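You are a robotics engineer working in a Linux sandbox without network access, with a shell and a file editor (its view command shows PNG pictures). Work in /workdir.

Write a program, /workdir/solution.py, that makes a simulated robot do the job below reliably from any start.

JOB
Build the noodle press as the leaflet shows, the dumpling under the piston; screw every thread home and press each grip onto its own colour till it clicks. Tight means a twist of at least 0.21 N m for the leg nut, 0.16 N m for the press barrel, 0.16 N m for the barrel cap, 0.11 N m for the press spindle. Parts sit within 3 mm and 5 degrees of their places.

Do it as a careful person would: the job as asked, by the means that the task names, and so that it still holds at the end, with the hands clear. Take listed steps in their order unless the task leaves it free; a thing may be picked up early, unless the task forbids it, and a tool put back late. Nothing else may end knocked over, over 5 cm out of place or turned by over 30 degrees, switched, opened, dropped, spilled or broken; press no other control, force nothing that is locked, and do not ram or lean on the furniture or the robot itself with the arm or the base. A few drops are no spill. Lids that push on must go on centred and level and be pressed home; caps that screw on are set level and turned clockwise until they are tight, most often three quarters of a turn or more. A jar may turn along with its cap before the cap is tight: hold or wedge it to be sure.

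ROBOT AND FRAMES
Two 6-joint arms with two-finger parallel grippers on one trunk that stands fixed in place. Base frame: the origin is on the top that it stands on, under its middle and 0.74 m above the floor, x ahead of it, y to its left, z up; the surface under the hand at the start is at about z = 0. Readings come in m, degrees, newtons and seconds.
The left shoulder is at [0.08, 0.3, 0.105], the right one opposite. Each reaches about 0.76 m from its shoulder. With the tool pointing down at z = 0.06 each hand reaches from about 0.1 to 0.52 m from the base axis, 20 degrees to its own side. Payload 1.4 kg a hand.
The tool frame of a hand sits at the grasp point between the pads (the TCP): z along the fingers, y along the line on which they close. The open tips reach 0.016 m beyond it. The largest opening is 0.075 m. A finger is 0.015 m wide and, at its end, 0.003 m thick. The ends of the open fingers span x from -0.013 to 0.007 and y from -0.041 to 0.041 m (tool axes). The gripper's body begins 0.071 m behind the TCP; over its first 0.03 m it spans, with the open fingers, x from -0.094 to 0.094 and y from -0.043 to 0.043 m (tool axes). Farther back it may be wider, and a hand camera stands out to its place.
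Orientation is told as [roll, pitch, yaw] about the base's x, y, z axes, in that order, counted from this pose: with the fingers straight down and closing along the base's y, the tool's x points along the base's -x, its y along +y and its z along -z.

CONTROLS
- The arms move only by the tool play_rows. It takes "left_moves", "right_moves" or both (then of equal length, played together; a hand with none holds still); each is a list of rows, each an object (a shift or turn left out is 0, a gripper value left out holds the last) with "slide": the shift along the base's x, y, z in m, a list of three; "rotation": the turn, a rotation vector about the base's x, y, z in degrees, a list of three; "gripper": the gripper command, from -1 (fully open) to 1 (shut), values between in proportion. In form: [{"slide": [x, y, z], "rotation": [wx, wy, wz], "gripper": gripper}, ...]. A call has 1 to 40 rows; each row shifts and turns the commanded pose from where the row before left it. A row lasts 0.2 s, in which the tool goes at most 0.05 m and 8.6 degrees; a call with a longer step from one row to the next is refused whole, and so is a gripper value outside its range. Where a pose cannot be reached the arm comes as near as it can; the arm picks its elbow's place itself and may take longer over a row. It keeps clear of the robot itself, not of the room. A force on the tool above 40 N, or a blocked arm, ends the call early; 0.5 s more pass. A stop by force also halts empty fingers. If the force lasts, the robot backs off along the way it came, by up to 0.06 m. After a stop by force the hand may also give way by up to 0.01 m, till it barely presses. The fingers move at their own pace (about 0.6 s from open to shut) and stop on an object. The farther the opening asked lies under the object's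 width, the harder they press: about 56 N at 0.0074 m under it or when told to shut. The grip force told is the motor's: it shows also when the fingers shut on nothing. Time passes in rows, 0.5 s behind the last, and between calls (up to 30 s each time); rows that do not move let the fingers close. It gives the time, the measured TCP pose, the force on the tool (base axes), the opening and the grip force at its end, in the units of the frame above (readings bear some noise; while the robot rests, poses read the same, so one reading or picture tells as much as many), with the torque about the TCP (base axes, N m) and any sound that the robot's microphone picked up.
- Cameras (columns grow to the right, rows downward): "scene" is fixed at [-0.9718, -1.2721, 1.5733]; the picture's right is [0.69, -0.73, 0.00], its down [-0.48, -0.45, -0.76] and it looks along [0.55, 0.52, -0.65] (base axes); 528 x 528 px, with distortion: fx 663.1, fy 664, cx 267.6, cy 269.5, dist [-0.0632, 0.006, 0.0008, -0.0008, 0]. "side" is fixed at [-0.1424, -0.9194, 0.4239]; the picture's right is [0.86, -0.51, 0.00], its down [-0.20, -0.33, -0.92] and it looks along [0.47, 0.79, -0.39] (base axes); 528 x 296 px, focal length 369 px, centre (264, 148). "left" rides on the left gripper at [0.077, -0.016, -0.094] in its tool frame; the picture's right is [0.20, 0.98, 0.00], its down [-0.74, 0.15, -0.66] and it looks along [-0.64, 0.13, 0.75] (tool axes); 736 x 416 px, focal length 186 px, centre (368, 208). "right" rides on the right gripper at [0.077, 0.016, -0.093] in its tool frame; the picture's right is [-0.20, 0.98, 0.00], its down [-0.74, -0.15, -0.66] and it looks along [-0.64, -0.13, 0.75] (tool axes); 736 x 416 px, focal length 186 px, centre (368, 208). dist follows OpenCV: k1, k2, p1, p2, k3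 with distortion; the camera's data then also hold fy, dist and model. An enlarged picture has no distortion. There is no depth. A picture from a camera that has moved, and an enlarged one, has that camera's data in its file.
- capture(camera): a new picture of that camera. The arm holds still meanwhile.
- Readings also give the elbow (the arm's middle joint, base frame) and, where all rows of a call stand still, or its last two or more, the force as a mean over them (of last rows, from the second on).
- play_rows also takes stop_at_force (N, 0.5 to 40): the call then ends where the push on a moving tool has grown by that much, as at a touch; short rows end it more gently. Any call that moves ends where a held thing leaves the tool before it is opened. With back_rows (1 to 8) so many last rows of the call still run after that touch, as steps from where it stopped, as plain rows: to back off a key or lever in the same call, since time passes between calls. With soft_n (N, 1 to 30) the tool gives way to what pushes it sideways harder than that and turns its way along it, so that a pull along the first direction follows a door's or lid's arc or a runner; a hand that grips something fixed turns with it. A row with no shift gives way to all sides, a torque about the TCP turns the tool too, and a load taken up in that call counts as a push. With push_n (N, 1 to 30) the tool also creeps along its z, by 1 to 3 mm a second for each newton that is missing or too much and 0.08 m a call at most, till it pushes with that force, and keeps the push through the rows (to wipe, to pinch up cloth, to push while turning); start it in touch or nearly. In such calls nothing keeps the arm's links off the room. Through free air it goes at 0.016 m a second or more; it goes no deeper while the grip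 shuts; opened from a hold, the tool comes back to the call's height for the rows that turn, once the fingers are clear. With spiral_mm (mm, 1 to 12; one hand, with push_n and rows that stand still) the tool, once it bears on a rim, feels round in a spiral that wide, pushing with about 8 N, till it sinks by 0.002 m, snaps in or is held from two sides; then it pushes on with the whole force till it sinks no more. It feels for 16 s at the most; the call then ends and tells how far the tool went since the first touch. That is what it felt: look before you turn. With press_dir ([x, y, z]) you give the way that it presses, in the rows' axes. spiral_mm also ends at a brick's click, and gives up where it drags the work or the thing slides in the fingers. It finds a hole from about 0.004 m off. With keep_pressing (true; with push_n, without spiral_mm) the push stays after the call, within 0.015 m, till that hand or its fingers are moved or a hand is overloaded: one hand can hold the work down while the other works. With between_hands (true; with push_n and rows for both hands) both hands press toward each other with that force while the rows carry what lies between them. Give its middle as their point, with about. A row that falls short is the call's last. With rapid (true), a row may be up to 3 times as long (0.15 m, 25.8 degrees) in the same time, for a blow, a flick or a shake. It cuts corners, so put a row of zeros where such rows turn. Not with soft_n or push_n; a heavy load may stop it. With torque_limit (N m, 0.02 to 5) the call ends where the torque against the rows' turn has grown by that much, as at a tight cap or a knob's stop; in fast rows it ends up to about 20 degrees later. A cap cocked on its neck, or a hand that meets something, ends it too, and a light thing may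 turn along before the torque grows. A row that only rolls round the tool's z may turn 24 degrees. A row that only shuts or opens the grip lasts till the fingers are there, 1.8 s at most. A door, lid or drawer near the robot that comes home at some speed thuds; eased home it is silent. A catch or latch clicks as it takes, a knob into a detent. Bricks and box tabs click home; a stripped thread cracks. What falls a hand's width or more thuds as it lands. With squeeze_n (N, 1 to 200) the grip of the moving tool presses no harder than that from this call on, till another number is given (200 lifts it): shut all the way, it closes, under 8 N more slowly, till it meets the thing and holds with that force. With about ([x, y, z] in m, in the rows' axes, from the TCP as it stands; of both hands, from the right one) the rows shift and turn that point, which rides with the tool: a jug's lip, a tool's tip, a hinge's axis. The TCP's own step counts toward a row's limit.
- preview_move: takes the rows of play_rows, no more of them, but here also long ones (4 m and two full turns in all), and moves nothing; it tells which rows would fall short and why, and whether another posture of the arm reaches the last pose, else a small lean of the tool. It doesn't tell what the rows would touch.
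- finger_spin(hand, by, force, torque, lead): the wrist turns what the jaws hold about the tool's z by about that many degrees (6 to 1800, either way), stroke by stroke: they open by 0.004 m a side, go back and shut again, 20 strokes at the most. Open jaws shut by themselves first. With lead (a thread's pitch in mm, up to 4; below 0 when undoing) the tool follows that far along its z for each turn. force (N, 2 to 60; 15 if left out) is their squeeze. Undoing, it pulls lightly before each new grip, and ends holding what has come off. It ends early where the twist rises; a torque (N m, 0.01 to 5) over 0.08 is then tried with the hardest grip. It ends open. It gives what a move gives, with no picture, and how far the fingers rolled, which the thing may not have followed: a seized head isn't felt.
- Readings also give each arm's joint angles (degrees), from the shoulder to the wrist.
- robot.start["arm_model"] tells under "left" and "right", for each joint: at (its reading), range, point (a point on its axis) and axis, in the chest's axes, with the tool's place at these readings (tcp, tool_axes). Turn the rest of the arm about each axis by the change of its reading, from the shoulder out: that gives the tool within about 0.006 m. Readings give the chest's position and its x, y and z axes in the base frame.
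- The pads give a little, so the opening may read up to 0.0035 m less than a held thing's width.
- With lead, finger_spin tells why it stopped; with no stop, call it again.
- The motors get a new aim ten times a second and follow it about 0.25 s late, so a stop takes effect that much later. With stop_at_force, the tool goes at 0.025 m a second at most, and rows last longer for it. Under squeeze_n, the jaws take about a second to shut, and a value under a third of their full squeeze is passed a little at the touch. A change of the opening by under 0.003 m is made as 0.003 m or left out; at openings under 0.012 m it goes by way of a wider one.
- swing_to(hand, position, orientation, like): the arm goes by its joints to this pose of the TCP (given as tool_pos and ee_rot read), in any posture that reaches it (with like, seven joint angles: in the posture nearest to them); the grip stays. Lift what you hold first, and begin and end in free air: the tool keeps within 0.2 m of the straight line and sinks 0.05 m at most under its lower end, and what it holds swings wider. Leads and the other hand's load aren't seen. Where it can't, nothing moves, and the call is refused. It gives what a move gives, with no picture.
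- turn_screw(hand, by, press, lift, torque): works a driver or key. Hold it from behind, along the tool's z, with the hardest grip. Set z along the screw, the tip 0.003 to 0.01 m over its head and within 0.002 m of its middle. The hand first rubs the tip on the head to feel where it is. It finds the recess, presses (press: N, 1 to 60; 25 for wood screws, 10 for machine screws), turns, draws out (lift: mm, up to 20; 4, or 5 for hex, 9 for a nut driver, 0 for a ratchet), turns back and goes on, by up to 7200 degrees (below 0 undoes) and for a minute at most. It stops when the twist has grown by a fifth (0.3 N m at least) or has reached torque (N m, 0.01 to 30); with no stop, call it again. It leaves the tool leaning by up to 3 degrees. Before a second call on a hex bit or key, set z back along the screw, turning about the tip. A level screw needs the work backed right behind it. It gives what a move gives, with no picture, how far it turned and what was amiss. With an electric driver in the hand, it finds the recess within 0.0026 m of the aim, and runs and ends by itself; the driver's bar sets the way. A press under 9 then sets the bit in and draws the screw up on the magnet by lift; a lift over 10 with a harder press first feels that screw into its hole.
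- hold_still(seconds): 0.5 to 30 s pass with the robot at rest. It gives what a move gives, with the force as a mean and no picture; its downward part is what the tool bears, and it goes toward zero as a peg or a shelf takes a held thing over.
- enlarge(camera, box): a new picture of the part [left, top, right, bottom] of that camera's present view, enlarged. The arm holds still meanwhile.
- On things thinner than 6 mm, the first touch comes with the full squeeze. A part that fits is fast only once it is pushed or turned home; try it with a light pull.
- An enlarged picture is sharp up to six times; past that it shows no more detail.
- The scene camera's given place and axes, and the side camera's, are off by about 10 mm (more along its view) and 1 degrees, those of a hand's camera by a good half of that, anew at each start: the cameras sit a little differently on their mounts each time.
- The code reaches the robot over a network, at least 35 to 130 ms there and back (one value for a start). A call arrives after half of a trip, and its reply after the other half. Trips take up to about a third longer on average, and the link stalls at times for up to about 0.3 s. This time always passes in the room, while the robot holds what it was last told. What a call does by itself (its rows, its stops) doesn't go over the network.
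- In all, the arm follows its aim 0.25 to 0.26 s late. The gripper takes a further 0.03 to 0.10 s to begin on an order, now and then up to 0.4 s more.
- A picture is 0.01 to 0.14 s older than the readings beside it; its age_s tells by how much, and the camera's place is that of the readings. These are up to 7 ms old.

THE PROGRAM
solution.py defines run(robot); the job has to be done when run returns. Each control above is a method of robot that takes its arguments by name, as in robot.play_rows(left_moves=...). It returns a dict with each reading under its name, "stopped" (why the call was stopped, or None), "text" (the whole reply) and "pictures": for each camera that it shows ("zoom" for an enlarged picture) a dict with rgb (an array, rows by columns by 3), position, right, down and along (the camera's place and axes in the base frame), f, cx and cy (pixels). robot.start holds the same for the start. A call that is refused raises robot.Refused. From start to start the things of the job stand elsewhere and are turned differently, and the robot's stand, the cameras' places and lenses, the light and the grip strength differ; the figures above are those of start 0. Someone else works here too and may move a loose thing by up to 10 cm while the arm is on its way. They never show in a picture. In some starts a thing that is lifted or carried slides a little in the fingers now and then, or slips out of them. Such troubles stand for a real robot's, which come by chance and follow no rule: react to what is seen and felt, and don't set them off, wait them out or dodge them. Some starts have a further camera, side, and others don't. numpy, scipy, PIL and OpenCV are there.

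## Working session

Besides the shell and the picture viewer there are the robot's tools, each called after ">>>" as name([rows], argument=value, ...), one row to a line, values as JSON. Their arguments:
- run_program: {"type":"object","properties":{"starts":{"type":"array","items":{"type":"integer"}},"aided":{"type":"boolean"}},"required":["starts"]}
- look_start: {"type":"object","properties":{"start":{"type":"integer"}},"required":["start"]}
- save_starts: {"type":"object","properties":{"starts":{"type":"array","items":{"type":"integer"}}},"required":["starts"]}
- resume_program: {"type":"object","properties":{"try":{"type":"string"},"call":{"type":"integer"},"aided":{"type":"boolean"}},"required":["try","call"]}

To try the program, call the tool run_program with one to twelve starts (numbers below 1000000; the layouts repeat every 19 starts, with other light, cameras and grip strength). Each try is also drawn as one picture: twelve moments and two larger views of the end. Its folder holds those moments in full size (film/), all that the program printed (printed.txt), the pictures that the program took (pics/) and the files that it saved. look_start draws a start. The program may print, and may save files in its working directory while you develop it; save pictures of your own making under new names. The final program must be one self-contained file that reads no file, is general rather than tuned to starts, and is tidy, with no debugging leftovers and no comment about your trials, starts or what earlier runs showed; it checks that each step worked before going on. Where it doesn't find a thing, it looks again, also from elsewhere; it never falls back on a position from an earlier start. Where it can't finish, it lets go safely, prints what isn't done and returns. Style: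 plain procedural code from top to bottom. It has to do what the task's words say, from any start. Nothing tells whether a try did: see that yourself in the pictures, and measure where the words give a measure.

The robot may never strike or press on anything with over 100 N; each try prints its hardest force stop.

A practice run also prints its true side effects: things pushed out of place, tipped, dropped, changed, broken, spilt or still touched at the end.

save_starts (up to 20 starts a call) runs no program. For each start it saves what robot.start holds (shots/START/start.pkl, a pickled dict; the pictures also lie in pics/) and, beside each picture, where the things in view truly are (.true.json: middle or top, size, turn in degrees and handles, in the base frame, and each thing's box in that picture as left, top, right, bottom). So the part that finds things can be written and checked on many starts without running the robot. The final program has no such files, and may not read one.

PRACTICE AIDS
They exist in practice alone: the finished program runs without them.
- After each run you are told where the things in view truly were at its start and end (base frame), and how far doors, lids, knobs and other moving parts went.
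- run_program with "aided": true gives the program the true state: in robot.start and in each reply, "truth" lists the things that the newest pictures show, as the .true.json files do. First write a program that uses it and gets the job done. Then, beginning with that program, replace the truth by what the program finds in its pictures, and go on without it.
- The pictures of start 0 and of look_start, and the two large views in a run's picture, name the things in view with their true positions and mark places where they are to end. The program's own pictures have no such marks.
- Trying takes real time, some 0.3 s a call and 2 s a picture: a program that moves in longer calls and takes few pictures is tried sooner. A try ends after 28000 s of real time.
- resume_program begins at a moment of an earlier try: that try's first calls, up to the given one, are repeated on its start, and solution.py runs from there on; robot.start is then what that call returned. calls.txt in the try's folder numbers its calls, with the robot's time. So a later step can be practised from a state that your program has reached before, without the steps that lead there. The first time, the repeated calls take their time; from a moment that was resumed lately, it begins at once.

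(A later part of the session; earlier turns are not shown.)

View /workdir/runs/114_start239/film.png

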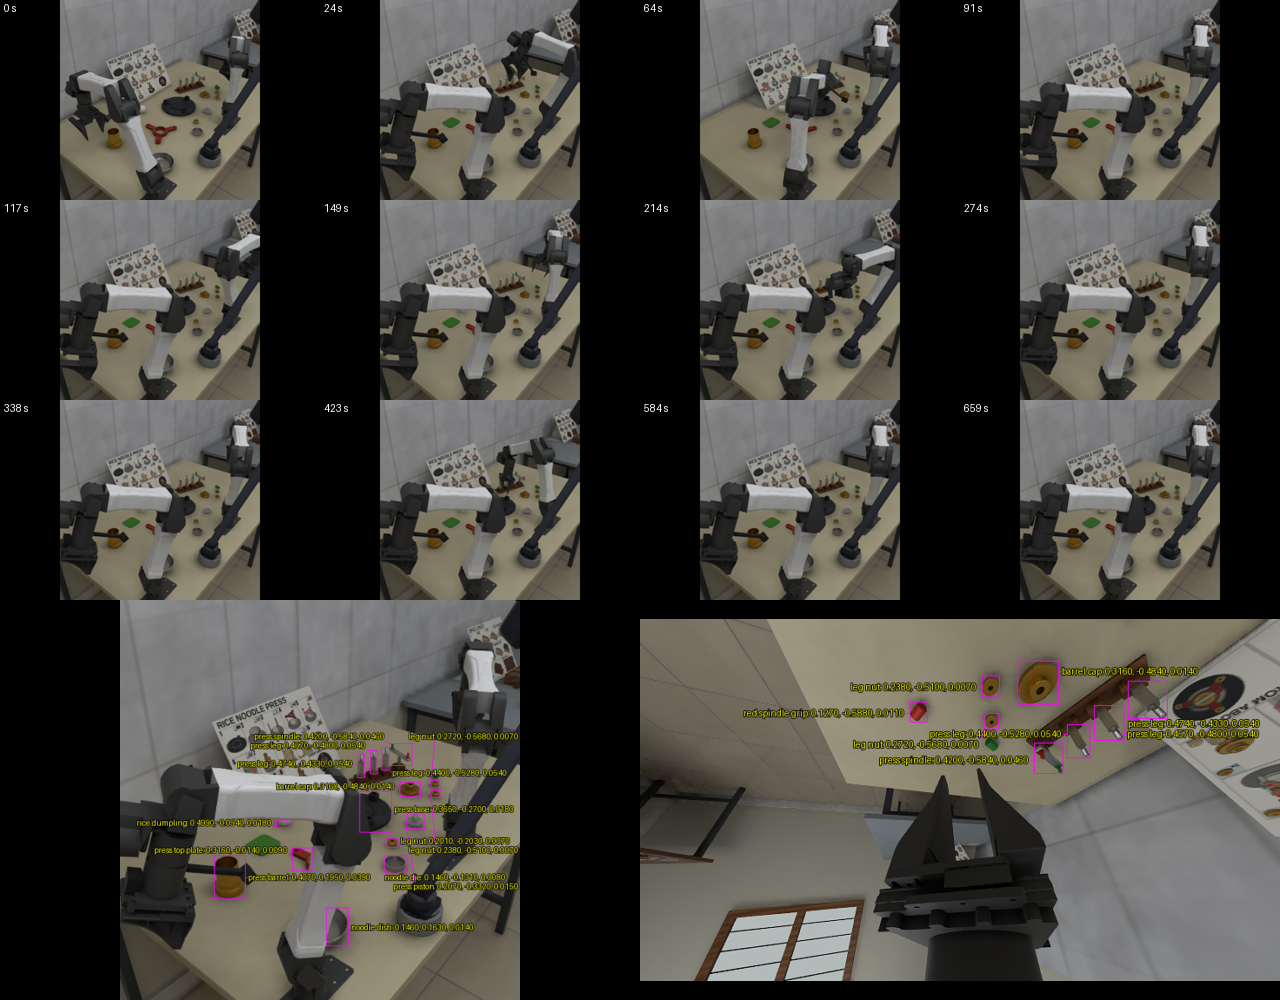

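```bash
cd /workdir && cat src/p6*.py
```

```text
# ---------------------------------------------------------------- looking and finding

LOOSE_PARTS = ("rack", "plate", "dish", "barrel", "cap", "die", "piston", "dumpling",
               "nut 1", "nut 2", "nut 3", "red grip", "green grip")
TIPS = {  # by how many degrees a part is tipped as it usually rests on the table, and as it may after a fall
    "dish": (0, 180), "leg": (90, 0), "plate": (0, 180), "nut": (0, 90, 180), "die": (0, 90, 180), "barrel": (0, 98, 180),
    "dumpling": (0, 90), "piston": (0, 90, 129), "cap": (0, 180), "spindle": (90, -90),
    "red grip": (90, 0, 180), "green grip": (90, 0, 180)}
FIRST_LOOKS = ((38, 0.24, 0.21, 14, 0), (0, 0.24, 0.21, 14, 0), (60, 0.19, 0.17, 6, 15), (20, 0.33, 0.2, 16, 50))
WIDE = {"f": 186, "centre": np.array([367.5, 207.5]), "size": np.array([736, 416])}
BOTH_WAYS = np.vstack([np.eye(3), -np.eye(3)])
LEAFLET_PLACES = np.stack(np.meshgrid(np.arange(0.42, 0.66, 0.008), np.arange(-0.5, 0.5, 0.008), 0), axis=-1).reshape(-1, 3)


def photograph(side):
    shot = order("capture", camera=side)["pictures"][side]
    if "table" not in arms[side]:
        arms[side]["table"] = table_colour(side, shot)
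    return prepare(side, shot)


def close_up(side, points, margin=1.25):
    """An enlarged picture that holds these world points; None where they are out of view."""
    seen = apply(inverse(where(side + " camera")), points)
    pixels = np.clip(pixels_of(WIDE, seen[seen[:, 2] > 0.02]), -40, WIDE["size"] + 40)
    if not inside(WIDE, pixels).any():
        return None
    low, high = pixels.min(axis=0), pixels.max(axis=0)
    half = WIDE["size"] / 2 * np.clip(margin * ((high - low) / WIDE["size"]).max(), 1 / 6, 0.9)
    centre = np.clip((low + high) / 2, half, WIDE["size"] - half)
    box = [int(value) for value in np.r_[centre - half, centre + half]]
    return prepare(side, order("enlarge", camera=side, box=box)["pictures"]["zoom"])


def corners_of(name):
    return apply(where(name), parts[name]["corners"])


def ground_under(side, f, centre, pixels, height=0.0):
    """Where the rays through these pixels meet a level plane; far away for those that don't."""
    camera = where(side + " camera")
    rays = np.concatenate([(pixels - centre) / f, np.ones(pixels.shape[:-1] + (1,))], axis=-1) @ camera[:3, :3].T
    return camera[:3, 3] + rays * (camera[2, 3] - height) / np.maximum(-rays[..., 2:], 0.05)


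def in_work_area(points):
    return (points[..., 0] > -0.1) & (points[..., 0] < 0.8) & (np.abs(points[..., 1]) < 0.88)


def coarse_pixels(rgb):
    rows, columns = np.mgrid[2:rgb.shape[0]:4, 2:rgb.shape[1]:4]
    return np.dstack([columns, rows])


def table_colour(side, shot):
    pixels = coarse_pixels(shot["rgb"]).reshape(-1, 2)
    ground = ground_under(side, shot["f"], np.array([shot["cx"], shot["cy"]]), pixels)
    colours = hues(shot["rgb"])[pixels[:, 1], pixels[:, 0]]
    colours = colours[(ground[:, 0] > 0.1) & (ground[:, 0] < 0.45) & (np.abs(ground[:, 1]) < 0.45)]
    return np.median(colours[colours[:, 2] > np.percentile(colours[:, 2], 90) - 0.6], axis=0)


def open_view(picture, skip=()):
    """The pixels that show neither the robot nor a known part."""
    side, pixels = picture["side"], coarse_pixels(picture["rgb"])
    ground = ground_under(side, picture["f"], picture["centre"], pixels.reshape(-1, 2), -0.002)
    eye = where(side + " camera")[:3, 3]
    covered = hidden_by_robot(eye, ground) | hidden_by_parts(eye, ground, skip)
    covered = cv2.resize(covered.reshape(pixels.shape[:2]).astype(np.uint8), picture["size"], interpolation=cv2.INTER_NEAREST)
    return cv2.dilate(covered, np.ones((5, 5))) == 0


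def silhouette(model, frame, picture):
    mask = np.zeros(picture["size"][::-1], np.uint8)
    seen = inverse(where(picture["side"] + " camera")) @ frame
    for hull in model["hulls"]:
        pixels = np.clip(pixels_of(picture, apply(seen, hull)), -4000, 4000)
        cv2.fillConvexPoly(mask, cv2.convexHull((pixels * 4).astype(np.int32)), 1, shift=2)
    return mask


def on_table(name, turned_so):
    """The pose in which a part that is turned so touches the table, with its middle over the origin."""
    model = shape_of(name)
    frame = turned_so @ pose(-model["middle"])
    return raised(-apply(frame, model["corners"])[:, 2].min()) @ frame


def resting_poses(name, fallen):
    """The ways in which a part can lie on the table, each with the angle by which it is tipped."""
    repeats, poses = shape_of(name)["repeats"], []
    for tip in TIPS.get(kind_of(name), (0,))[:None if fallen else 1]:
        period = 360 if tip % 180 else 360 / repeats if repeats else 1
        poses += [(tip, spin(2, yaw * DEG) @ on_table(name, spin(0, tip * DEG))) for yaw in np.arange(0, period, 15)]
    return poses


def match_blob(name, picture, blob, view, fallen):
    """For each way that the part can rest: how well its outline can cover a blob of pixels, and at which pose."""
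    model, side = shape_of(name), picture["side"]
    moments = cv2.moments(blob, True)
    middle = np.array([moments["m10"], moments["m01"]]) / moments["m00"]
    best = {}
    for tip, frame in resting_poses(name, fallen):
        height = apply(frame, model["middle"])[2]
        ground = ground_under(side, picture["f"], picture["centre"], middle, height)
        frame, overlap = pose(ground - height * UP) @ frame, 0.0
        for _ in range(3):
            drawn = silhouette(model, frame, picture) & view
            own = cv2.moments(drawn, True)
            if not 0.4 < own["m00"] / moments["m00"] < 3:
                break
            shared = cv2.countNonZero(drawn & blob)
            overlap = shared / (own["m00"] + moments["m00"] - shared)
            if overlap > best.get(tip, [0])[0]:
                best[tip] = overlap, frame, tip
            own_middle = np.array([own["m10"], own["m01"]]) / own["m00"]
            frame = pose(ground - ground_under(side, picture["f"], picture["centre"], own_middle, height)) @ frame
    return list(best.values())


def blobs_of(picture, colour, view):
    mask = picture["masks"]["warm" if colour == "red" else colour].astype(np.uint8) & view
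    mask = cv2.morphologyEx(cv2.morphologyEx(mask, cv2.MORPH_CLOSE, np.ones((3, 3))), cv2.MORPH_OPEN, np.ones((3, 3)))
    for contour in cv2.findContours(mask, cv2.RETR_EXTERNAL, cv2.CHAIN_APPROX_SIMPLE)[0]:
        ground = ground_under(picture["side"], picture["f"], picture["centre"], contour[:, 0].mean(axis=0), 0.015)
        near = length(ground - where(picture["side"] + " camera")[:3, 3]) < 0.6
        if cv2.contourArea(contour) > 25 and near and in_work_area(ground) and ("leaflet" in parts or ground[0] < 0.44):
            blob = cv2.drawContours(np.zeros_like(mask), [contour], 0, 1, -1) & view
            if picture["masks"][colour][blob > 0].mean() > 0.4:
                yield blob


def shows_colour(name, frame, picture):
    """Whether a fair share of what the part would cover at this pose has its colour."""
    masks = picture["masks"]
    pale = masks["white"] & ~masks["dark"] if name == "dumpling" else ~(masks["warm"] | masks["green"])
    covered = (masks | {"pale": pale})[parts[name]["colour"]][silhouette(parts[name], frame, picture) > 0]
    return covered.sum() > (0.4 if name == "dumpling" else 0.2) * len(covered)


def try_part(name, frame, picture, unevenness=0):
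    """Fits a part that is not yet known, starting at a guessed pose, and leaves the belief as it was."""
    before = belief["cover"].copy()
    add_part(name, frame, FIXED)
    sideways = 3 + 40 * parts[name]["radius"] + deviations_of(name, picture["side"] + " camera")[:3].max() / MM
    uneven = np.maximum(unevenness, (1.5, 5) if name == "dumpling" else (0.05, 0.05))
    loosen(name, spread(sideways, *uneven, 7))
    result = best_fit(name, picture, 2)
    fitted, eye = frame @ nudge(result["change"]) if result else frame, where(picture["side"] + " camera")[:3, 3]
    hidden = name != "base" and hidden_by_parts(eye, apply(fitted, [parts[name]["middle"]]), [name])[0]
    if hidden or not shows_colour(name, fitted, picture):
        result = None
    result = result and result | {"name": name, "frame": frame, "loosened": belief["cover"]}
    del parts[name]
    belief["cover"] = before
    return result


def adopt(results):
    """Takes in the best of the tried parts if it matches well enough."""
    best = max(filter(None, results), key=lambda result: result["match"], default=None)
    if not best or best["match"] < 0.55 or best["extent"] < 250:
        return False
    add_part(best["name"], best["frame"], FIXED)
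    belief["cover"] = best["loosened"]
    absorb(*best["update"])
    return True


def spot_parts(picture, wanted, fallen=False):
    """Looks for these parts by colour and outline, and takes in those that a close-up bears out."""
    side = picture["side"]
    for colour in ("dark", "brown", "red", "brass", "green", "pale"):
        missing = [name for name in wanted if name not in parts and shape_of(name)["colour"] == colour]
        view = open_view(picture).astype(np.uint8) if missing else None
        for blob in blobs_of(picture, colour, view) if missing else ():
            names = {kind_of(name): name for name in missing[::-1] if name not in parts}.values()
            guesses = [(name, *rest) for name in names
                       for rest in match_blob(name, picture, blob, view, fallen) if rest[0] > 0.45]
            if not guesses:
                continue
            name, _, frame, _ = max(guesses, key=lambda guess: guess[1])
            zoomed = close_up(side, apply(frame, shape_of(name)["corners"]), 1.5) or picture
            results = []
            for name, _, frame, tip in guesses:
                middle = pose(apply(frame, shape_of(name)["middle"]))
                for yaw in (0, np.pi) if tip % 180 or name == "rack" else (0,):
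                    results.append(try_part(name, middle @ spin(2, yaw) @ inverse(middle) @ frame, zoomed, 6 * fallen))
            adopt(results)


def vote_for_leaflet(picture):
    """The leaflet stands where a sheet of its size is full of lines and has bare surroundings."""
    across, up = np.meshgrid(np.linspace(-0.235, 0.235, 17), np.linspace(-0.07, 1.07, 11))
    on_sheet = ((np.abs(across) < 0.21) & (up > 0) & (up < 1)).ravel()
    sheet = np.dstack([np.where(up > 0, 0.157, 0.3) * up, across, 0.266 * np.maximum(up, 0)]).reshape(-1, 3)
    seen = apply(inverse(where(picture["side"] + " camera")), LEAFLET_PLACES[:, None] + sheet)
    pixels = pixels_of(picture, seen)
    spots = spots_of(picture, pixels)
    busy = picture["distances"].min(axis=0)[spots] < 0.011 * picture["f"] / seen[..., 2]
    shown = inside(picture, pixels) & open_view(picture)[spots]
    rig["votes"] = rig.get("votes", 0) + (shown * np.where(on_sheet, busy - 0.5, 0.4 - 1.2 * busy)).sum(axis=1)


def place_leaflet():
    if "leaflet" not in parts and np.max(rig.get("votes", 0)) > 100:
        add_part("leaflet", pose(LEAFLET_PLACES[np.argmax(rig["votes"])]), spread(6, 1, 0.5, 1))


def fill_rack(picture):
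    """Finds the legs and the spindle in the rack, whichever way round the rack and the spindle's bar stand."""
    if "rack" not in parts or "spindle" in parts or rig.get("rack filled"):
        return
    zoomed = close_up(picture["side"], np.vstack([corners_of("rack"), corners_of("rack") + 0.08 * UP]), 1.1) or picture
    rack = belief["value"]["rack"]
    guesses = [(way, way @ pose([0, RACK_SLOTS[3] * MM, 6 * MM]) @ bar)
               for way in rack @ spin(2, np.array([0, np.pi])) for bar in spin(2, np.array([0, np.pi]))]
    scores = [pin_colours(zoomed, spindle) for _, spindle in guesses]
    if max(scores) > 1.0:
        way, spindle = guesses[np.argmax(scores)]
        believe("rack", way, spread(2, 0.05, 0.05, 1))
        add_part("spindle", inverse(way) @ spindle, spread(1, 0.2, 1, 2), "rack")
        for number, y in enumerate(RACK_SLOTS[:3], 1):
            add_part(f"leg {number}", pose([0, y * MM, 6 * MM]), spread(1, 0.2, 0.3, 2), "rack")
        rig["rack filled"] = True
        track_all(zoomed, ["rack"])


def pin_colours(picture, spindle):
    """From 0 to 2: how much red and green shows where a spindle at this pose has its red and its green pin."""
    total = 0.0
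    for colour, x in PIN_X.items():
        seen = apply(inverse(where(picture["side"] + " camera")) @ spindle, np.array([(x, 0, z) for z in range(62, 78)]) * MM)
        pixels = pixels_of(picture, seen)
        off = cv2.distanceTransform((~picture["masks"][colour]).astype(np.uint8), cv2.DIST_L2, 3)[spots_of(picture, pixels)]
        total += np.mean(inside(picture, pixels) & (off < 4 * MM * picture["f"] / seen[:, 2]))
    return total


def note_mat(picture):
    """Keeps the green places on the table in mind, so as to set nothing down on the mat."""
    pixels = coarse_pixels(picture["rgb"])[picture["masks"]["green"][2::4, 2::4] & open_view(picture)[2::4, 2::4]]
    ground = ground_under(picture["side"], picture["f"], picture["centre"], pixels)
    near = length(ground - where(picture["side"] + " camera")[:3, 3]) < 0.55
    rig["mat"] = np.unique(np.vstack([rig["mat"], ground[near].round(2)]), axis=0)


def look_round(side, wanted, fallen=False):
    """One wide picture: corrects the belief and looks for what is missing."""
    picture = photograph(side)
    for name, match in track_all(picture).items():
        if match is not None and belief["parent"][name] is None and name not in ("base", "rack", "leaflet"):
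            rig["misses"][name] = rig["misses"].get(name, 0) + 1 if match < 0.3 else 0
            if rig["misses"][name] > 1:
                rig["misses"][name] = 0
                lose(name)
    if "leaflet" not in parts:
        vote_for_leaflet(picture)
        place_leaflet()
    spot_parts(picture, wanted, fallen)
    fill_rack(picture)
    note_mat(picture)
    return picture


def posture(side, swing, reach, height, tilt, roll):
    """Joint readings for a tool swung inward, reaching out, tilted outward and rolled inward by so much."""
    inward = -DEG if side == "left" else DEG
    tool = pose(ROOT[side] * [1, 1, 0]) @ spin(2, swing * inward) @ pose([reach, 0, height])
    return joints_for(side, tool @ spin(1, -tilt * DEG) @ spin(2, roll * inward) @ DOWNWARD)


def nearest_arm(point):
    return "left" if point[1] > 0 else "right"


def park(side):
    """Swings an arm out of the other's way."""
    home = posture(side, -60, 0.22, 0.24, 22, 0)
    return length(arms[side]["joints"] - home) < 6 * DEG or travel(side, home)


def viewpoints(side, target, distances, elevations=(35, 85)):
    """Joint readings, with room around the arm, at which its camera sees the target clear of its fingers."""
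    def some(low, high):
        return chance.uniform(low, high, 5000)

    eyes = pose(target) @ spin(2, some(-np.pi, np.pi)) @ spin(1, (90 - some(*elevations)) * DEG) @ raised(some(*distances))
    cameras = eyes @ DOWNWARD @ spin(2, some(-np.pi, np.pi)) @ spin(0, -some(14, 28) * DEG) @ spin(1, some(-20, 20) * DEG)
    joints = joints_for(side, cameras @ inverse(belief["value"][side + " camera"]))
    joints = joints[joint_room(joints) > 4 * DEG][:300]
    return joints[room_at(side, joints) > TRAVEL_ROOM + 0.007]


def glimpse_base(side):
    """Takes the base for the dark blob that fits it best, as a rough first guess."""
    picture = photograph(side)
    view = open_view(picture).astype(np.uint8)
    guesses = [rest[:2] for blob in blobs_of(picture, "dark", view) if blob.sum() > 1500
               for rest in match_blob("base", picture, blob, view, False)]
    overlap, frame = max(guesses, key=lambda guess: guess[0], default=(0, None))
    return frame if overlap > 0.6 else None


def find_base():
    """Looks about from high up until it has the base in a close view, and tells which arm saw it."""
    for view in FIRST_LOOKS:
        for side in SIDES:
            park(OTHER[side])
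            rough = glimpse_base(side) if travel(side, posture(side, *view)) else None
            if rough is None:
                continue
            side = nearest_arm(rough[:3, 3])
            park(OTHER[side])
            choices = viewpoints(side, rough[:3, 3], (0.24, 0.32), (50, 85))
            if not len(choices) or not travel(side, choices[np.argmin(length(choices[:, 4:]))]):
                continue
            rough = glimpse_base(side)
            if rough is not None:
                picture = close_up(side, apply(rough, SHAPES["base"]["corners"]), 1.3)
                if adopt([try_part("base", rough @ spin(2, yaw * DEG), picture) for yaw in range(-54, 60, 12)]):
                    return side
    raise Trouble("the base was not found")


def calibrate(side):
    """Learns an arm's errors by looking at the base from postures that differ as much as they can."""
    park(OTHER[side])
    choices = np.vstack([viewpoints(side, middle_of("base"), (0.2, 0.42), (30, 85)) for _ in range(2)])
    choices = choices[(np.abs(choices[:, 4]) < 45 * DEG) & (np.abs(choices[:, 5]) < 95 * DEG)]
    seen = []
    for number in range(8):
        if not len(choices):
            break
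        if number:
            apart = length(choices[:, None] - np.array(seen)).min(axis=1)
            index = np.argmin(np.abs(apart - 0.3 * number))
        else:
            index = np.argmin(length(choices - arms[side]["joints"]) if "table" in arms[side] else length(choices[:, 4:]))
        seen.append(choices[index])
        if travel(side, choices[index]):
            wide = photograph(side)
            zoomed = close_up(side, corners_of("base"), 1.2) or wide
            for picture in (wide, zoomed):
                if number == 0:
                    doubt_arm(side)
                    doubt("base", spread(40, 0, 0, 4) * (not arms[OTHER[side]].get("calibrated")))
                track("base", picture)
            vote_for_leaflet(wide)
    arms[side]["calibrated"] = True


def well_seen(side, joints, cells):
    """Which places on the table the camera sees near, steeply and clear of the fingers at these joint readings."""
    cameras = true_chain(side, joints)[..., 6, :, :] @ belief["value"][side + " camera"]
    seen = apply(inverse(cameras), cells)
    pixels = pixels_of(WIDE, seen)
    clear = inside(WIDE, pixels, 25) & (pixels[..., 1] < 165 + 0.5 * np.maximum(np.abs(pixels[..., 0] - 368) - 110, 0))
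    return clear * np.clip((cameras[..., 2:3, 3] / length(seen) - 0.45) / 0.25, 0, 1)


def explore(wanted, centre, reach, views, fallen=False):
    """Looks over the table, first within that reach of the centre, till all the wanted parts are found."""
    cells = np.stack(np.meshgrid(np.arange(-0.04, 0.7, 0.04), np.arange(-0.8, 0.82, 0.04), 0), axis=-1).reshape(-1, 3)
    worth = (length(cells) > 0.07) / (1 + (length(cells - centre) / reach) ** 6)
    if "leaflet" in parts:
        worth *= distance_to(parts["leaflet"], apply(inverse(where("leaflet")), cells + 0.01 * UP)) > 0
    side = nearest_arm(centre)
    for _ in range(views):
        if all(name in parts for name in wanted):
            return True
        crowd = (length(cells[:, None] - cells) < 0.12) @ worth * chance.uniform(0.7, 1, len(cells))
        target = cells[np.argmax(crowd * worth * np.where((cells[:, 1] > 0) == (side == "left"), 2, 1))]
        if abs(target[1]) > 0.06 or chance.random() < 0.3:
            side = nearest_arm(target)
        park(OTHER[side])
        choices = viewpoints(side, target, (0.2, 0.4), (40 if target[0] < 0.6 else 30, 88))
        if len(choices):
            gains = well_seen(side, choices, cells) @ worth / (1 + 0.3 * length(choices - arms[side]["joints"]))
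            if travel(side, choices[np.argmax(gains)]):
                look_round(side, [name for name in wanted if fallen or name in LOOSE_PARTS], fallen)
                eye = where(side + " camera")[:3, 3]
                worth *= 1 - 0.8 * well_seen(side, arms[side]["joints"], cells) * ~hidden_by_parts(eye, cells)
        worth[length(cells - target) < 0.06] *= 0.5
    return all(name in parts for name in wanted)


def ledges(centre):
    """The places round the centre, on and close beside the known things, where a fallen part may have come to lie."""
    steps = np.arange(-0.16, 0.16, 0.004)
    points = np.stack(np.meshgrid(steps, steps, np.arange(0, 0.12, 0.002)), axis=-1) + centre * [1, 1, 0]
    room = np.full(points.shape[:3], 9.0)
    for name, model in parts.items():
        near = length(points - middle_of(name)) < model["radius"] + 0.03
        room[near] = np.minimum(room[near], distance_to(model, apply(inverse(where(name)), points[near])))
    solid_here = room < 1.3 * MM
    solid_here[..., 0] = room[..., :8].min(axis=-1) < 0.03
    covered = np.any([solid_here[..., above:above - 9] for above in range(1, 9)], axis=0)
    return points[:, :, :-9][solid_here[..., :-9] & ~covered]


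def strange_edges(picture):
    """The picture without the edges that the robot and the known parts account for."""
    known = (~open_view(picture, parts)).astype(np.uint8)
    for name in [name for name in parts if parts[name]["edges"]]:
        samples, seen = visible_edges(name, picture)[0], inverse(where(picture["side"] + " camera")) @ where(name)
        ends = [pixels_of(picture, apply(seen, samples[:, :3] + share * samples[:, 3:])) for share in (-0.5, 0.5)]
        cv2.polylines(known, list(np.stack(ends, axis=1).round().astype(np.int32)), False, 1, 5)
    return picture | {"distances": edge_maps(picture["edges"] & (known == 0), picture["angle"])}


def edges_met(picture, frame, samples, shifts, off_colour, near):
    """What length of a part's edge samples lies near edges of the picture, for each shift of its pose, and their whole length."""
    camera, samples = where(picture["side"] + " camera"), samples[::1 + len(samples) // 80]
    _, normals, spacing, scale, _ = project_edges(picture, inverse(camera) @ pose(shifts.mean(axis=0)) @ frame, samples)
    pixels = pixels_of(picture, apply(inverse(camera), apply(frame, samples[:, :3]) + shifts[:, None]))
    return 1 / (1 + (edge_distances(picture, pixels, normals, off_colour) / scale / near) ** 2) @ spacing, spacing.sum()


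def likely_rests(name, picture, spots):
    """The poses at these spots in which the part would account for most of the picture's strange edges."""
    model, camera, strange = shape_of(name), where(picture["side"] + " camera"), strange_edges(picture)
    off_colour, guesses = colour_distances(picture, name), []
    for _, rest in resting_poses(name, True):
        seen = inverse(camera) @ pose(spots.mean(axis=0)) @ rest
        samples = outline(model, inverse(seen)[:3, 3])[0]
        samples = samples[~behind_part(model, inverse(seen)[:3, 3], samples[:, :3])]
        met, whole = edges_met(strange, rest, samples, spots, off_colour, 1.2 * MM + 0.02 * model["radius"])
        guesses.append((met.max() / whole, pose(spots[met.argmax()]) @ rest))
    return sorted(guesses, key=lambda guess: -guess[0])[:4]


def likely_stand(picture):
    """The base's pose, round the believed one, at which the press as far as it is built accounts for most of its edges."""
    steps, start, guesses = np.arange(-0.11, 0.11, 0.0035), belief["value"]["base"], []
    shifts = np.stack(np.meshgrid(steps, steps, 0), axis=-1).reshape(-1, 3)
    off_colours = {name: colour_distances(picture, name) for name in ("base", *rig["done"])}
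    for yaw in np.arange(-55, 60, 5) * DEG:
        belief["value"]["base"] = start @ spin(2, yaw)
        met, whole = zip(*(edges_met(picture, where(name), visible_edges(name, picture)[0], shifts, off_colour, 2.5 * MM)
                           for name, off_colour in off_colours.items()))
        guesses.append((sum(met).max() / (sum(whole) + 1), pose(shifts[sum(met).argmax()]) @ where("base")))
    belief["value"]["base"] = start
    return max(guesses, key=lambda guess: guess[0])[1]


def spot_press(side):
    """Looks for the press at and round its believed place, and tells how well its base matches."""
    picture = close_up(side, corners_of("base"), 1.8)
    here = picture and fit_loosely("base", picture, spread(2, 0, 0, 1.5))
    if not here or here["extent"] < 400:
        return 0.0
    moved = fit_loosely("base", picture, spread(4, 0, 0, 4), [likely_stand(picture) @ inverse(where("base"))] * 3)
    if moved and moved["extent"] > 400 and moved["match"] > max(here["match"] + 0.12, 0.62):
        belief["value"]["base"], belief["cover"] = moved["start"]
        absorb(*moved["update"])
        doubt("base", spread(2, 0, 0, 1.5))
    return inspect(side, "base")[0]


def comb(name, centre, views):
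    """Looks for a fallen part by its edges alone, on and between the known things; tells whether it was found."""
    spots, side = ledges(centre), nearest_arm(centre)
    tiles = np.unique((spots / 0.08).round(), axis=0, return_inverse=True)[1].ravel()
    tiles = [spots[tiles == number] for number in np.unique(tiles)]
    tiles.sort(key=lambda tile: length(tile.mean(axis=0) - centre))
    park(OTHER[side])
    for view in range(views if tiles else 0):
        choices = viewpoints(side, spots.mean(axis=0), (0.18, 0.3), (35, 60) if view % 2 else (60, 88))
        if not len(choices) or not travel(side, choices[np.argmax(well_seen(side, choices, spots[::40]).sum(axis=1))]):
            continue
        look_round(side, [name], True)
        for tile in tiles:
            if name not in parts and well_seen(side, arms[side]["joints"], tile).mean() > 0.2:
                picture = close_up(side, np.vstack([tile + way * shape_of(name)["radius"] for way in BOTH_WAYS]), 1)
                guesses = likely_rests(name, picture, tile)
                adopt([try_part(name, frame, picture, 9) for score, frame in guesses if score > 0.45])
        if name in parts:
            return True
    return False


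def wake(robot):
    """Takes the first readings."""
    rig.update({"robot": robot, "floor": 0.1, "unseen": [], "unrest": 0.0, "done": {}, "mat": np.zeros((0, 3)),
                "misses": {}, "last seen": {}, "last rest": {}, "base astray": False})
    for side in SIDES:
        doubt_arm(side)
    note_reading(robot.start)
    add_part("pole", pose(-ROOT["left"]), FIXED, "left root")
    for number, side in enumerate(SIDES, 1):
        add_part(f"mount {number}", raised(-ROOT[side][2]), FIXED, side + " root")
        start_afresh(side)


def lift_hands():
    """Takes both hands up above everything that stands on the table."""
    for side in SIDES:
        swing = arms[side]["joints"][0] / DEG * (-1 if side == "left" else 1)
        play(side, joint_line(arms[side]["joints"], posture(side, swing, 0.3, 0.2, 15, 0))[1:])


def take_stock():
    """Calibrates both arms and finds every part."""
    first = nearest_arm(middle_of("base")) if "base" in parts else find_base()
    for side in (first, OTHER[first]):
        if not arms[side].get("calibrated"):
            calibrate(side)
    place_leaflet()
    explore(LOOSE_PARTS, middle_of("base") + [0.05, 0, 0], 0.45, 30)
    for _ in range(3):
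        side = fresh_view(nearest_arm(middle_of("rack")), "rack") if "rack" in parts and "spindle" not in parts else None
        if side:
            look_round(side, LOOSE_PARTS)
    if "spindle" not in parts:
        parts.pop("rack", None)
        raise Trouble("the rack with the legs and the spindle was not found")
    span = np.sort([middle_of(name)[1] for name in parts])[[0, -1]]
    rig["table span"] = np.clip(span, *middle_of("base")[1] + np.array([-0.56, 0.56]))
    rig["floor"] = 0.0
```

```bash
cd /workdir && cat dev/ps.py; ls runs/114_start239/pics/*.png | awk -F/ '{print $NF}' | tr '\n' ' ' | cut -c1-3500
```

```text
# sheet of the pictures of a real run: ps.py RUNDIR COLS first last step
import sys,glob,cv2,numpy as np,os
d='/workdir/runs/'+sys.argv[1]; cols=int(sys.argv[2]); a,b,st=map(int,sys.argv[3:6])
fs=sorted(glob.glob(d+'/pics/*.png'),key=lambda f:int(os.path.basename(f).split('_')[0]))
fs=[f for f in fs if a<=int(os.path.basename(f).split('_')[0])<=b][::st]
w=1840//cols; h=w*416//736; T=[]
for f in fs:
    im=cv2.resize(cv2.imread(f),(w,h),interpolation=cv2.INTER_AREA); cv2.putText(im,os.path.basename(f)[:-4],(3,14),0,.5,(0,0,255),1); T.append(im)
T+=[np.zeros_like(T[0])]*(-len(T)%cols)
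cv2.imwrite('/workdir/pics/a.png',np.vstack([np.hstack(T[i:i+cols]) for i in range(0,len(T),cols)])); print(len(fs))
000_left.png 000_right.png 000_scene.png 000_side.png 006_left.png 010_right.png 011_zoom.png 014_right.png 015_zoom.png 017_right.png 018_zoom.png 021_right.png 022_zoom.png 024_right.png 025_zoom.png 029_right.png 030_zoom.png 034_right.png 035_zoom.png 038_right.png 039_zoom.png 041_right.png 042_zoom.png 046_left.png 047_zoom.png 050_left.png 051_zoom.png 053_left.png 054_zoom.png 057_left.png 058_zoom.png 060_left.png 061_zoom.png 064_left.png 065_zoom.png 069_left.png 070_zoom.png 073_left.png 074_zoom.png 078_right.png 079_zoom.png 080_zoom.png 081_zoom.png 082_zoom.png 084_zoom.png 085_zoom.png 088_right.png 089_zoom.png 090_zoom.png 091_zoom.png 092_zoom.png 093_zoom.png 094_zoom.png 095_zoom.png 096_zoom.png 099_right.png 100_zoom.png 101_zoom.png 102_zoom.png 1048_zoom.png 1049_zoom.png 104_right.png 1050_zoom.png 1052_zoom.png 1053_zoom.png 107_right.png 109_right.png 1107_zoom.png 1108_zoom.png 1109_zoom.png 1111_zoom.png 1112_zoom.png 112_right.png 114_right.png 115_zoom.png 1169_zoom.png 1170_zoom.png 1171_zoom.png 1173_zoom.png 1174_zoom.png 118_right.png 120_right.png 123_right.png 1241_zoom.png 1242_zoom.png 1243_zoom.png 127_right.png 129_right.png 130_zoom.png 133_right.png 136_right.png 139_right.png 143_right.png 146_right.png 147_zoom.png 150_right.png 152_right.png 154_right.png 157_right.png 159_right.png 161_right.png 164_right.png 166_right.png 168_right.png 171_right.png 172_zoom.png 173_zoom.png 174_zoom.png 176_zoom.png 177_zoom.png 178_zoom.png 179_zoom.png 181_zoom.png 182_zoom.png 186_right.png 187_zoom.png 188_zoom.png 191_right.png 192_zoom.png 195_right.png 197_right.png 201_right.png 202_zoom.png 204_zoom.png 205_zoom.png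 206_zoom.png 207_zoom.png 209_zoom.png 210_zoom.png 212_right.png 215_right.png 217_right.png 220_right.png 221_zoom.png 224_right.png 227_right.png 230_right.png 231_zoom.png 232_zoom.png 233_zoom.png 234_zoom.png 236_zoom.png 237_zoom.png 287_zoom.png 288_zoom.png 289_zoom.png 292_zoom.png 293_zoom.png 336_zoom.png 337_zoom.png 338_zoom.png 340_zoom.png 341_zoom.png 398_zoom.png 399_zoom.png 400_zoom.png 402_zoom.png 403_zoom.png 467_zoom.png 468_zoom.png 469_zoom.png 472_zoom.png 473_zoom.png 537_zoom.png 538_zoom.png 539_zoom.png 541_zoom.png 542_zoom.png 595_zoom.png 596_zoom.png 597_zoom.png 599_zoom.png 600_zoom.png 658_zoom.png 659_zoom.png 660_zoom.png 662_zoom.png 663_zoom.png 731_zoom.png 732_zoom.png 733_zoom.png 735_zoom.png 736_zoom.png 778_zoom.png 779_zoom.png 780_zoom.png 783_zoom.png 784_zoom.png 826_zoom.png 827_zoom.png 828_zoom.png 830_zoom.png 831_zoom.png 873_zoom.png 874_zoom.png 875_zoom.png 877_zoom.png 878_zoom.png 924_zoom.png 925_zoom.png 926_zoom.png 928_zoom.png 929_zoom.png 985_zoom.png 986_zoom.png 987_zoom.png 989_zoom.png 990_zoom.png 
```

```bash
cd /workdir && grep -n "^def " src/p7*.py src/p4*.py | cut -c1-150; sed -n '/^def fresh_view/,/^def confirm/p' src/p7*.py; sed -n '/^def plan_rescue/,/^def /p' src/p*.py
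```

```text
src/p7_handling.py:28:def grasps_of(entries):
src/p7_handling.py:42:def grasps_all_round(name):
src/p7_handling.py:60:def likenesses(name):
src/p7_handling.py:66:def strain(side, tools):
src/p7_handling.py:76:def drawn_back(tools, distance):
src/p7_handling.py:80:def back_off_distance(name, grasp):
src/p7_handling.py:85:def path_cost(side, tools):
src/p7_handling.py:90:def open_gap(width):
src/p7_handling.py:94:def release_gap(name, width):
src/p7_handling.py:99:def lift_of(name):
src/p7_handling.py:103:def pick_poses(name, tools):
src/p7_handling.py:107:def place_poses(tools, frames, rise, sweep):
src/p7_handling.py:114:def screening(side, paths):
src/p7_handling.py:123:def crowding(side, paths, gap, skip=()):
src/p7_handling.py:130:def plan_move(name, goals, rise, sweep=0.0, sides=SIDES):
src/p7_handling.py:161:def crooked_grasps(side, name, straight, gap):
src/p7_handling.py:178:def plan_rescue(name):
src/p7_handling.py:194:def settle(side, tool, near=0.5 * MM):
src/p7_handling.py:203:def inspect(side, *names, around=None):
src/p7_handling.py:210:def fresh_view(first, name):
src/p7_handling.py:227:def look_from_elsewhere(side, name):
src/p7_handling.py:233:def confirm(side, name):
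src/p7_handling.py:246:def wrong_way_round(side, name):
src/p7_handling.py:265:def grip_part(side, name, plan):
src/p7_handling.py:281:def note_squared(side, name, grasp):
src/p7_handling.py:288:def play_in_hand(name):
src/p7_handling.py:293:def shows_in_hand(side, name, match):
src/p7_handling.py:303:def check_held(side, name, match):
src/p7_handling.py:308:def approach(name, plan):
src/p7_handling.py:335:def holds_fast(side):
src/p7_handling.py:347:def comes_free(side, name):
src/p7_handling.py:357:def take(name, plan):
src/p7_handling.py:381:def reachable_goals(side, name, goals, rise, sweep=0.0):
src/p7_handling.py:391:def hover(side, name, goals, rise, sweep=0.0):
src/p7_handling.py:400:def tool_for(name, frame):
src/p7_handling.py:405:def miss_of(name, frame):
src/p7_handling.py:410:def let_go(side, name, holder):
src/p7_handling.py:416:def draw_back(side, back=0.04):
src/p7_handling.py:424:def lower(side, name, frame):
src/p7_handling.py:436:def withdraw(side):
src/p7_handling.py:448:def free_places(name, sides):
src/p7_handling.py:462:def come_to_rest(name, frame):
src/p7_handling.py:470:def set_down(side, name, frames):
src/p7_handling.py:485:def put_aside(side, name):
src/p4_sight.py:8:def hues(rgb):
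src/p4_sight.py:14:def colour_masks(rgb, table):
src/p4_sight.py:26:def edge_maps(edges, angle):
src/p4_sight.py:32:def prepare(side, shot):
src/p4_sight.py:46:def pixels_of(picture, seen):
src/p4_sight.py:51:def inside(picture, pixels, border=3):
src/p4_sight.py:55:def hidden_by_robot(eye, points):
src/p4_sight.py:67:def hidden_by_parts(eye, points, skip=()):
src/p4_sight.py:78:def soft_edges(samples, pixels):
src/p4_sight.py:85:def squashed(name, samples):
src/p4_sight.py:94:def visible_edges(name, picture):
src/p4_sight.py:109:def project_edges(picture, frame, samples):
src/p4_sight.py:120:def spots_of(picture, pixels):
src/p4_sight.py:125:def colour_distances(picture, name):
src/p4_sight.py:134:def edge_distances(picture, pixels, normals, off_colour):
src/p4_sight.py:140:def nearest_edges(picture, pixels, normals, width):
src/p4_sight.py:157:def search_edges(picture, frame, samples, root, off_colour):
src/p4_sight.py:179:def fit(name, picture):
src/p4_sight.py:214:def best_fit(name, picture, tries=3):
src/p4_sight.py:218:def fit_loosely(name, picture, deviations, turns=(np.eye(4),) * 3):
src/p4_sight.py:232:def shifts_of(name):
src/p4_sight.py:246:def sunken(name, change):
src/p4_sight.py:252:def track(name, picture):
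src/p4_sight.py:276:def track_all(picture, first=()):
def fresh_view(first, name):
    """Takes the first arm's camera, or else the other's, to a fresh view of the part; tells which, if any."""
    points = apply(where(name), np.vstack(parts[name]["edges"])[::3, :3])
    steep = (68, 90) if belief["parent"][name] == "barrel" and name != "cap" else (25, 85)
    nearest = 0.11 + max(rig["floor"] - middle_of(name)[2], 0)
    for side, farthest in ((first, nearest + 0.11), (first, nearest + 0.2), (OTHER[first], nearest + 0.2)):
        park(OTHER[side])
        choices = np.vstack([viewpoints(side, middle_of(name), (nearest, farthest), steep) for _ in range(2)])
        choices = choices[np.argsort(length(choices - arms[side]["joints"]))[:50]]
        eyes = (true_chain(side, choices)[:, 6] @ belief["value"][side + " camera"])[:, :3, 3]
        shown = np.array([np.mean(~hidden_by_parts(eye, points)) for eye in eyes])
        for index in np.argsort(-shown / (1 + 0.15 * length(choices - arms[side]["joints"])))[:3]:
            if travel(side, choices[index]):
                return side
    return None


def look_from_elsewhere(side, name):
    """Tells how well the part matches in a fresh view."""
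    side = fresh_view(side, name)
    return inspect(side, belief["parent"][name] or name, name, around=corners_of(name))[1] if side else 0.0


def confirm(side, name):
def plan_rescue(name):
    """Any grasp at all that gets hold of an awkwardly lying part."""
    grasps, widths, _ = grasps_all_round(name) if kind_of(name) in GIRTHS else grasps_of(GRASPS[kind_of(name)])
    plans = []
    for side in SIDES:
        for width in np.unique(widths):
            straight = chance.choice(likenesses(name), 12000) @ chance.choice(grasps[widths == width], 12000)
            gap = min(width + chance.uniform(6, 12) * MM, WIDEST)
            plans += [{"side": side, "grasp": grasp, "width": width, "gap": gap, "cost": chance.random() * rig["unrest"] - worth,
                       "crooked": True} for worth, grasp in crooked_grasps(side, name, straight, gap) if worth > -4]
    for plan in sorted(plans, key=lambda one: one["cost"]):
        if permitted(plan["side"], pick_poses(name, where(name) @ plan["grasp"])[2::-1], plan["gap"] + 4 * MM):
            return plan
    raise Trouble("no grasp was found")


def settle(side, tool, near=0.5 * MM):
```

```bash
cd /workdir && python dev/ps.py 114_start239 7 78 237 1; sed -n '/^def confirm/,/^def grip_part/p' src/p7*.py; sed -n '/^def lose/,/^def /p' src/p*.py
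```

```text
86
def confirm(side, name):
    """Makes sure that a part which the hand has let go of shows where it is believed to be."""
    if inspect(side, belief["parent"][name] or name, name, around=corners_of(name))[1] > SEEN:
        return
    withdraw(side)
    for slack in (1, 3):
        doubt(name, slack * spread(1, 1, 1.5, 2))
        if look_from_elsewhere(side, name) > SEEN:
            return
    lose(name)
    raise Trouble("it is not where it was put")


def wrong_way_round(side, name):
    """Whether a close-up shows that the part lies the other way round; the belief then follows."""
    picture = close_up(side, corners_of(name), 1.9) if name != "dumpling" else None
    if picture is None:
        return False
    scores = []
    for _ in range(2):
        result = fit_loosely(name, picture, spread(2.5, 2.5, 2, 2)) or {"match": 0, "extent": 0}
        edges = result["extent"] * max(result["match"] - 0.35, 0)
        scores.append(pin_colours(picture, where(name)) if name == "spindle" else edges)
        turn_round(name)
    if scores[1] < (scores[0] + 0.35 if name == "spindle" else 1.07 * scores[0] + 1):
        return False
    turn_round(name)
    loosen(name, spread(2.5, 2.5, 2, 2))
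    track(name, picture)
    return True


def grip_part(side, name, plan):
def lose(name):
    """Forgets a part, but for where it was last."""
    rig["last seen"][name] = where(name)
    if belief["parent"][name] not in SIDES:
        rig["last rest"][name] = belief["parent"][name], belief["value"][name]
    parts.pop(name, None)


def held_by(side):
```

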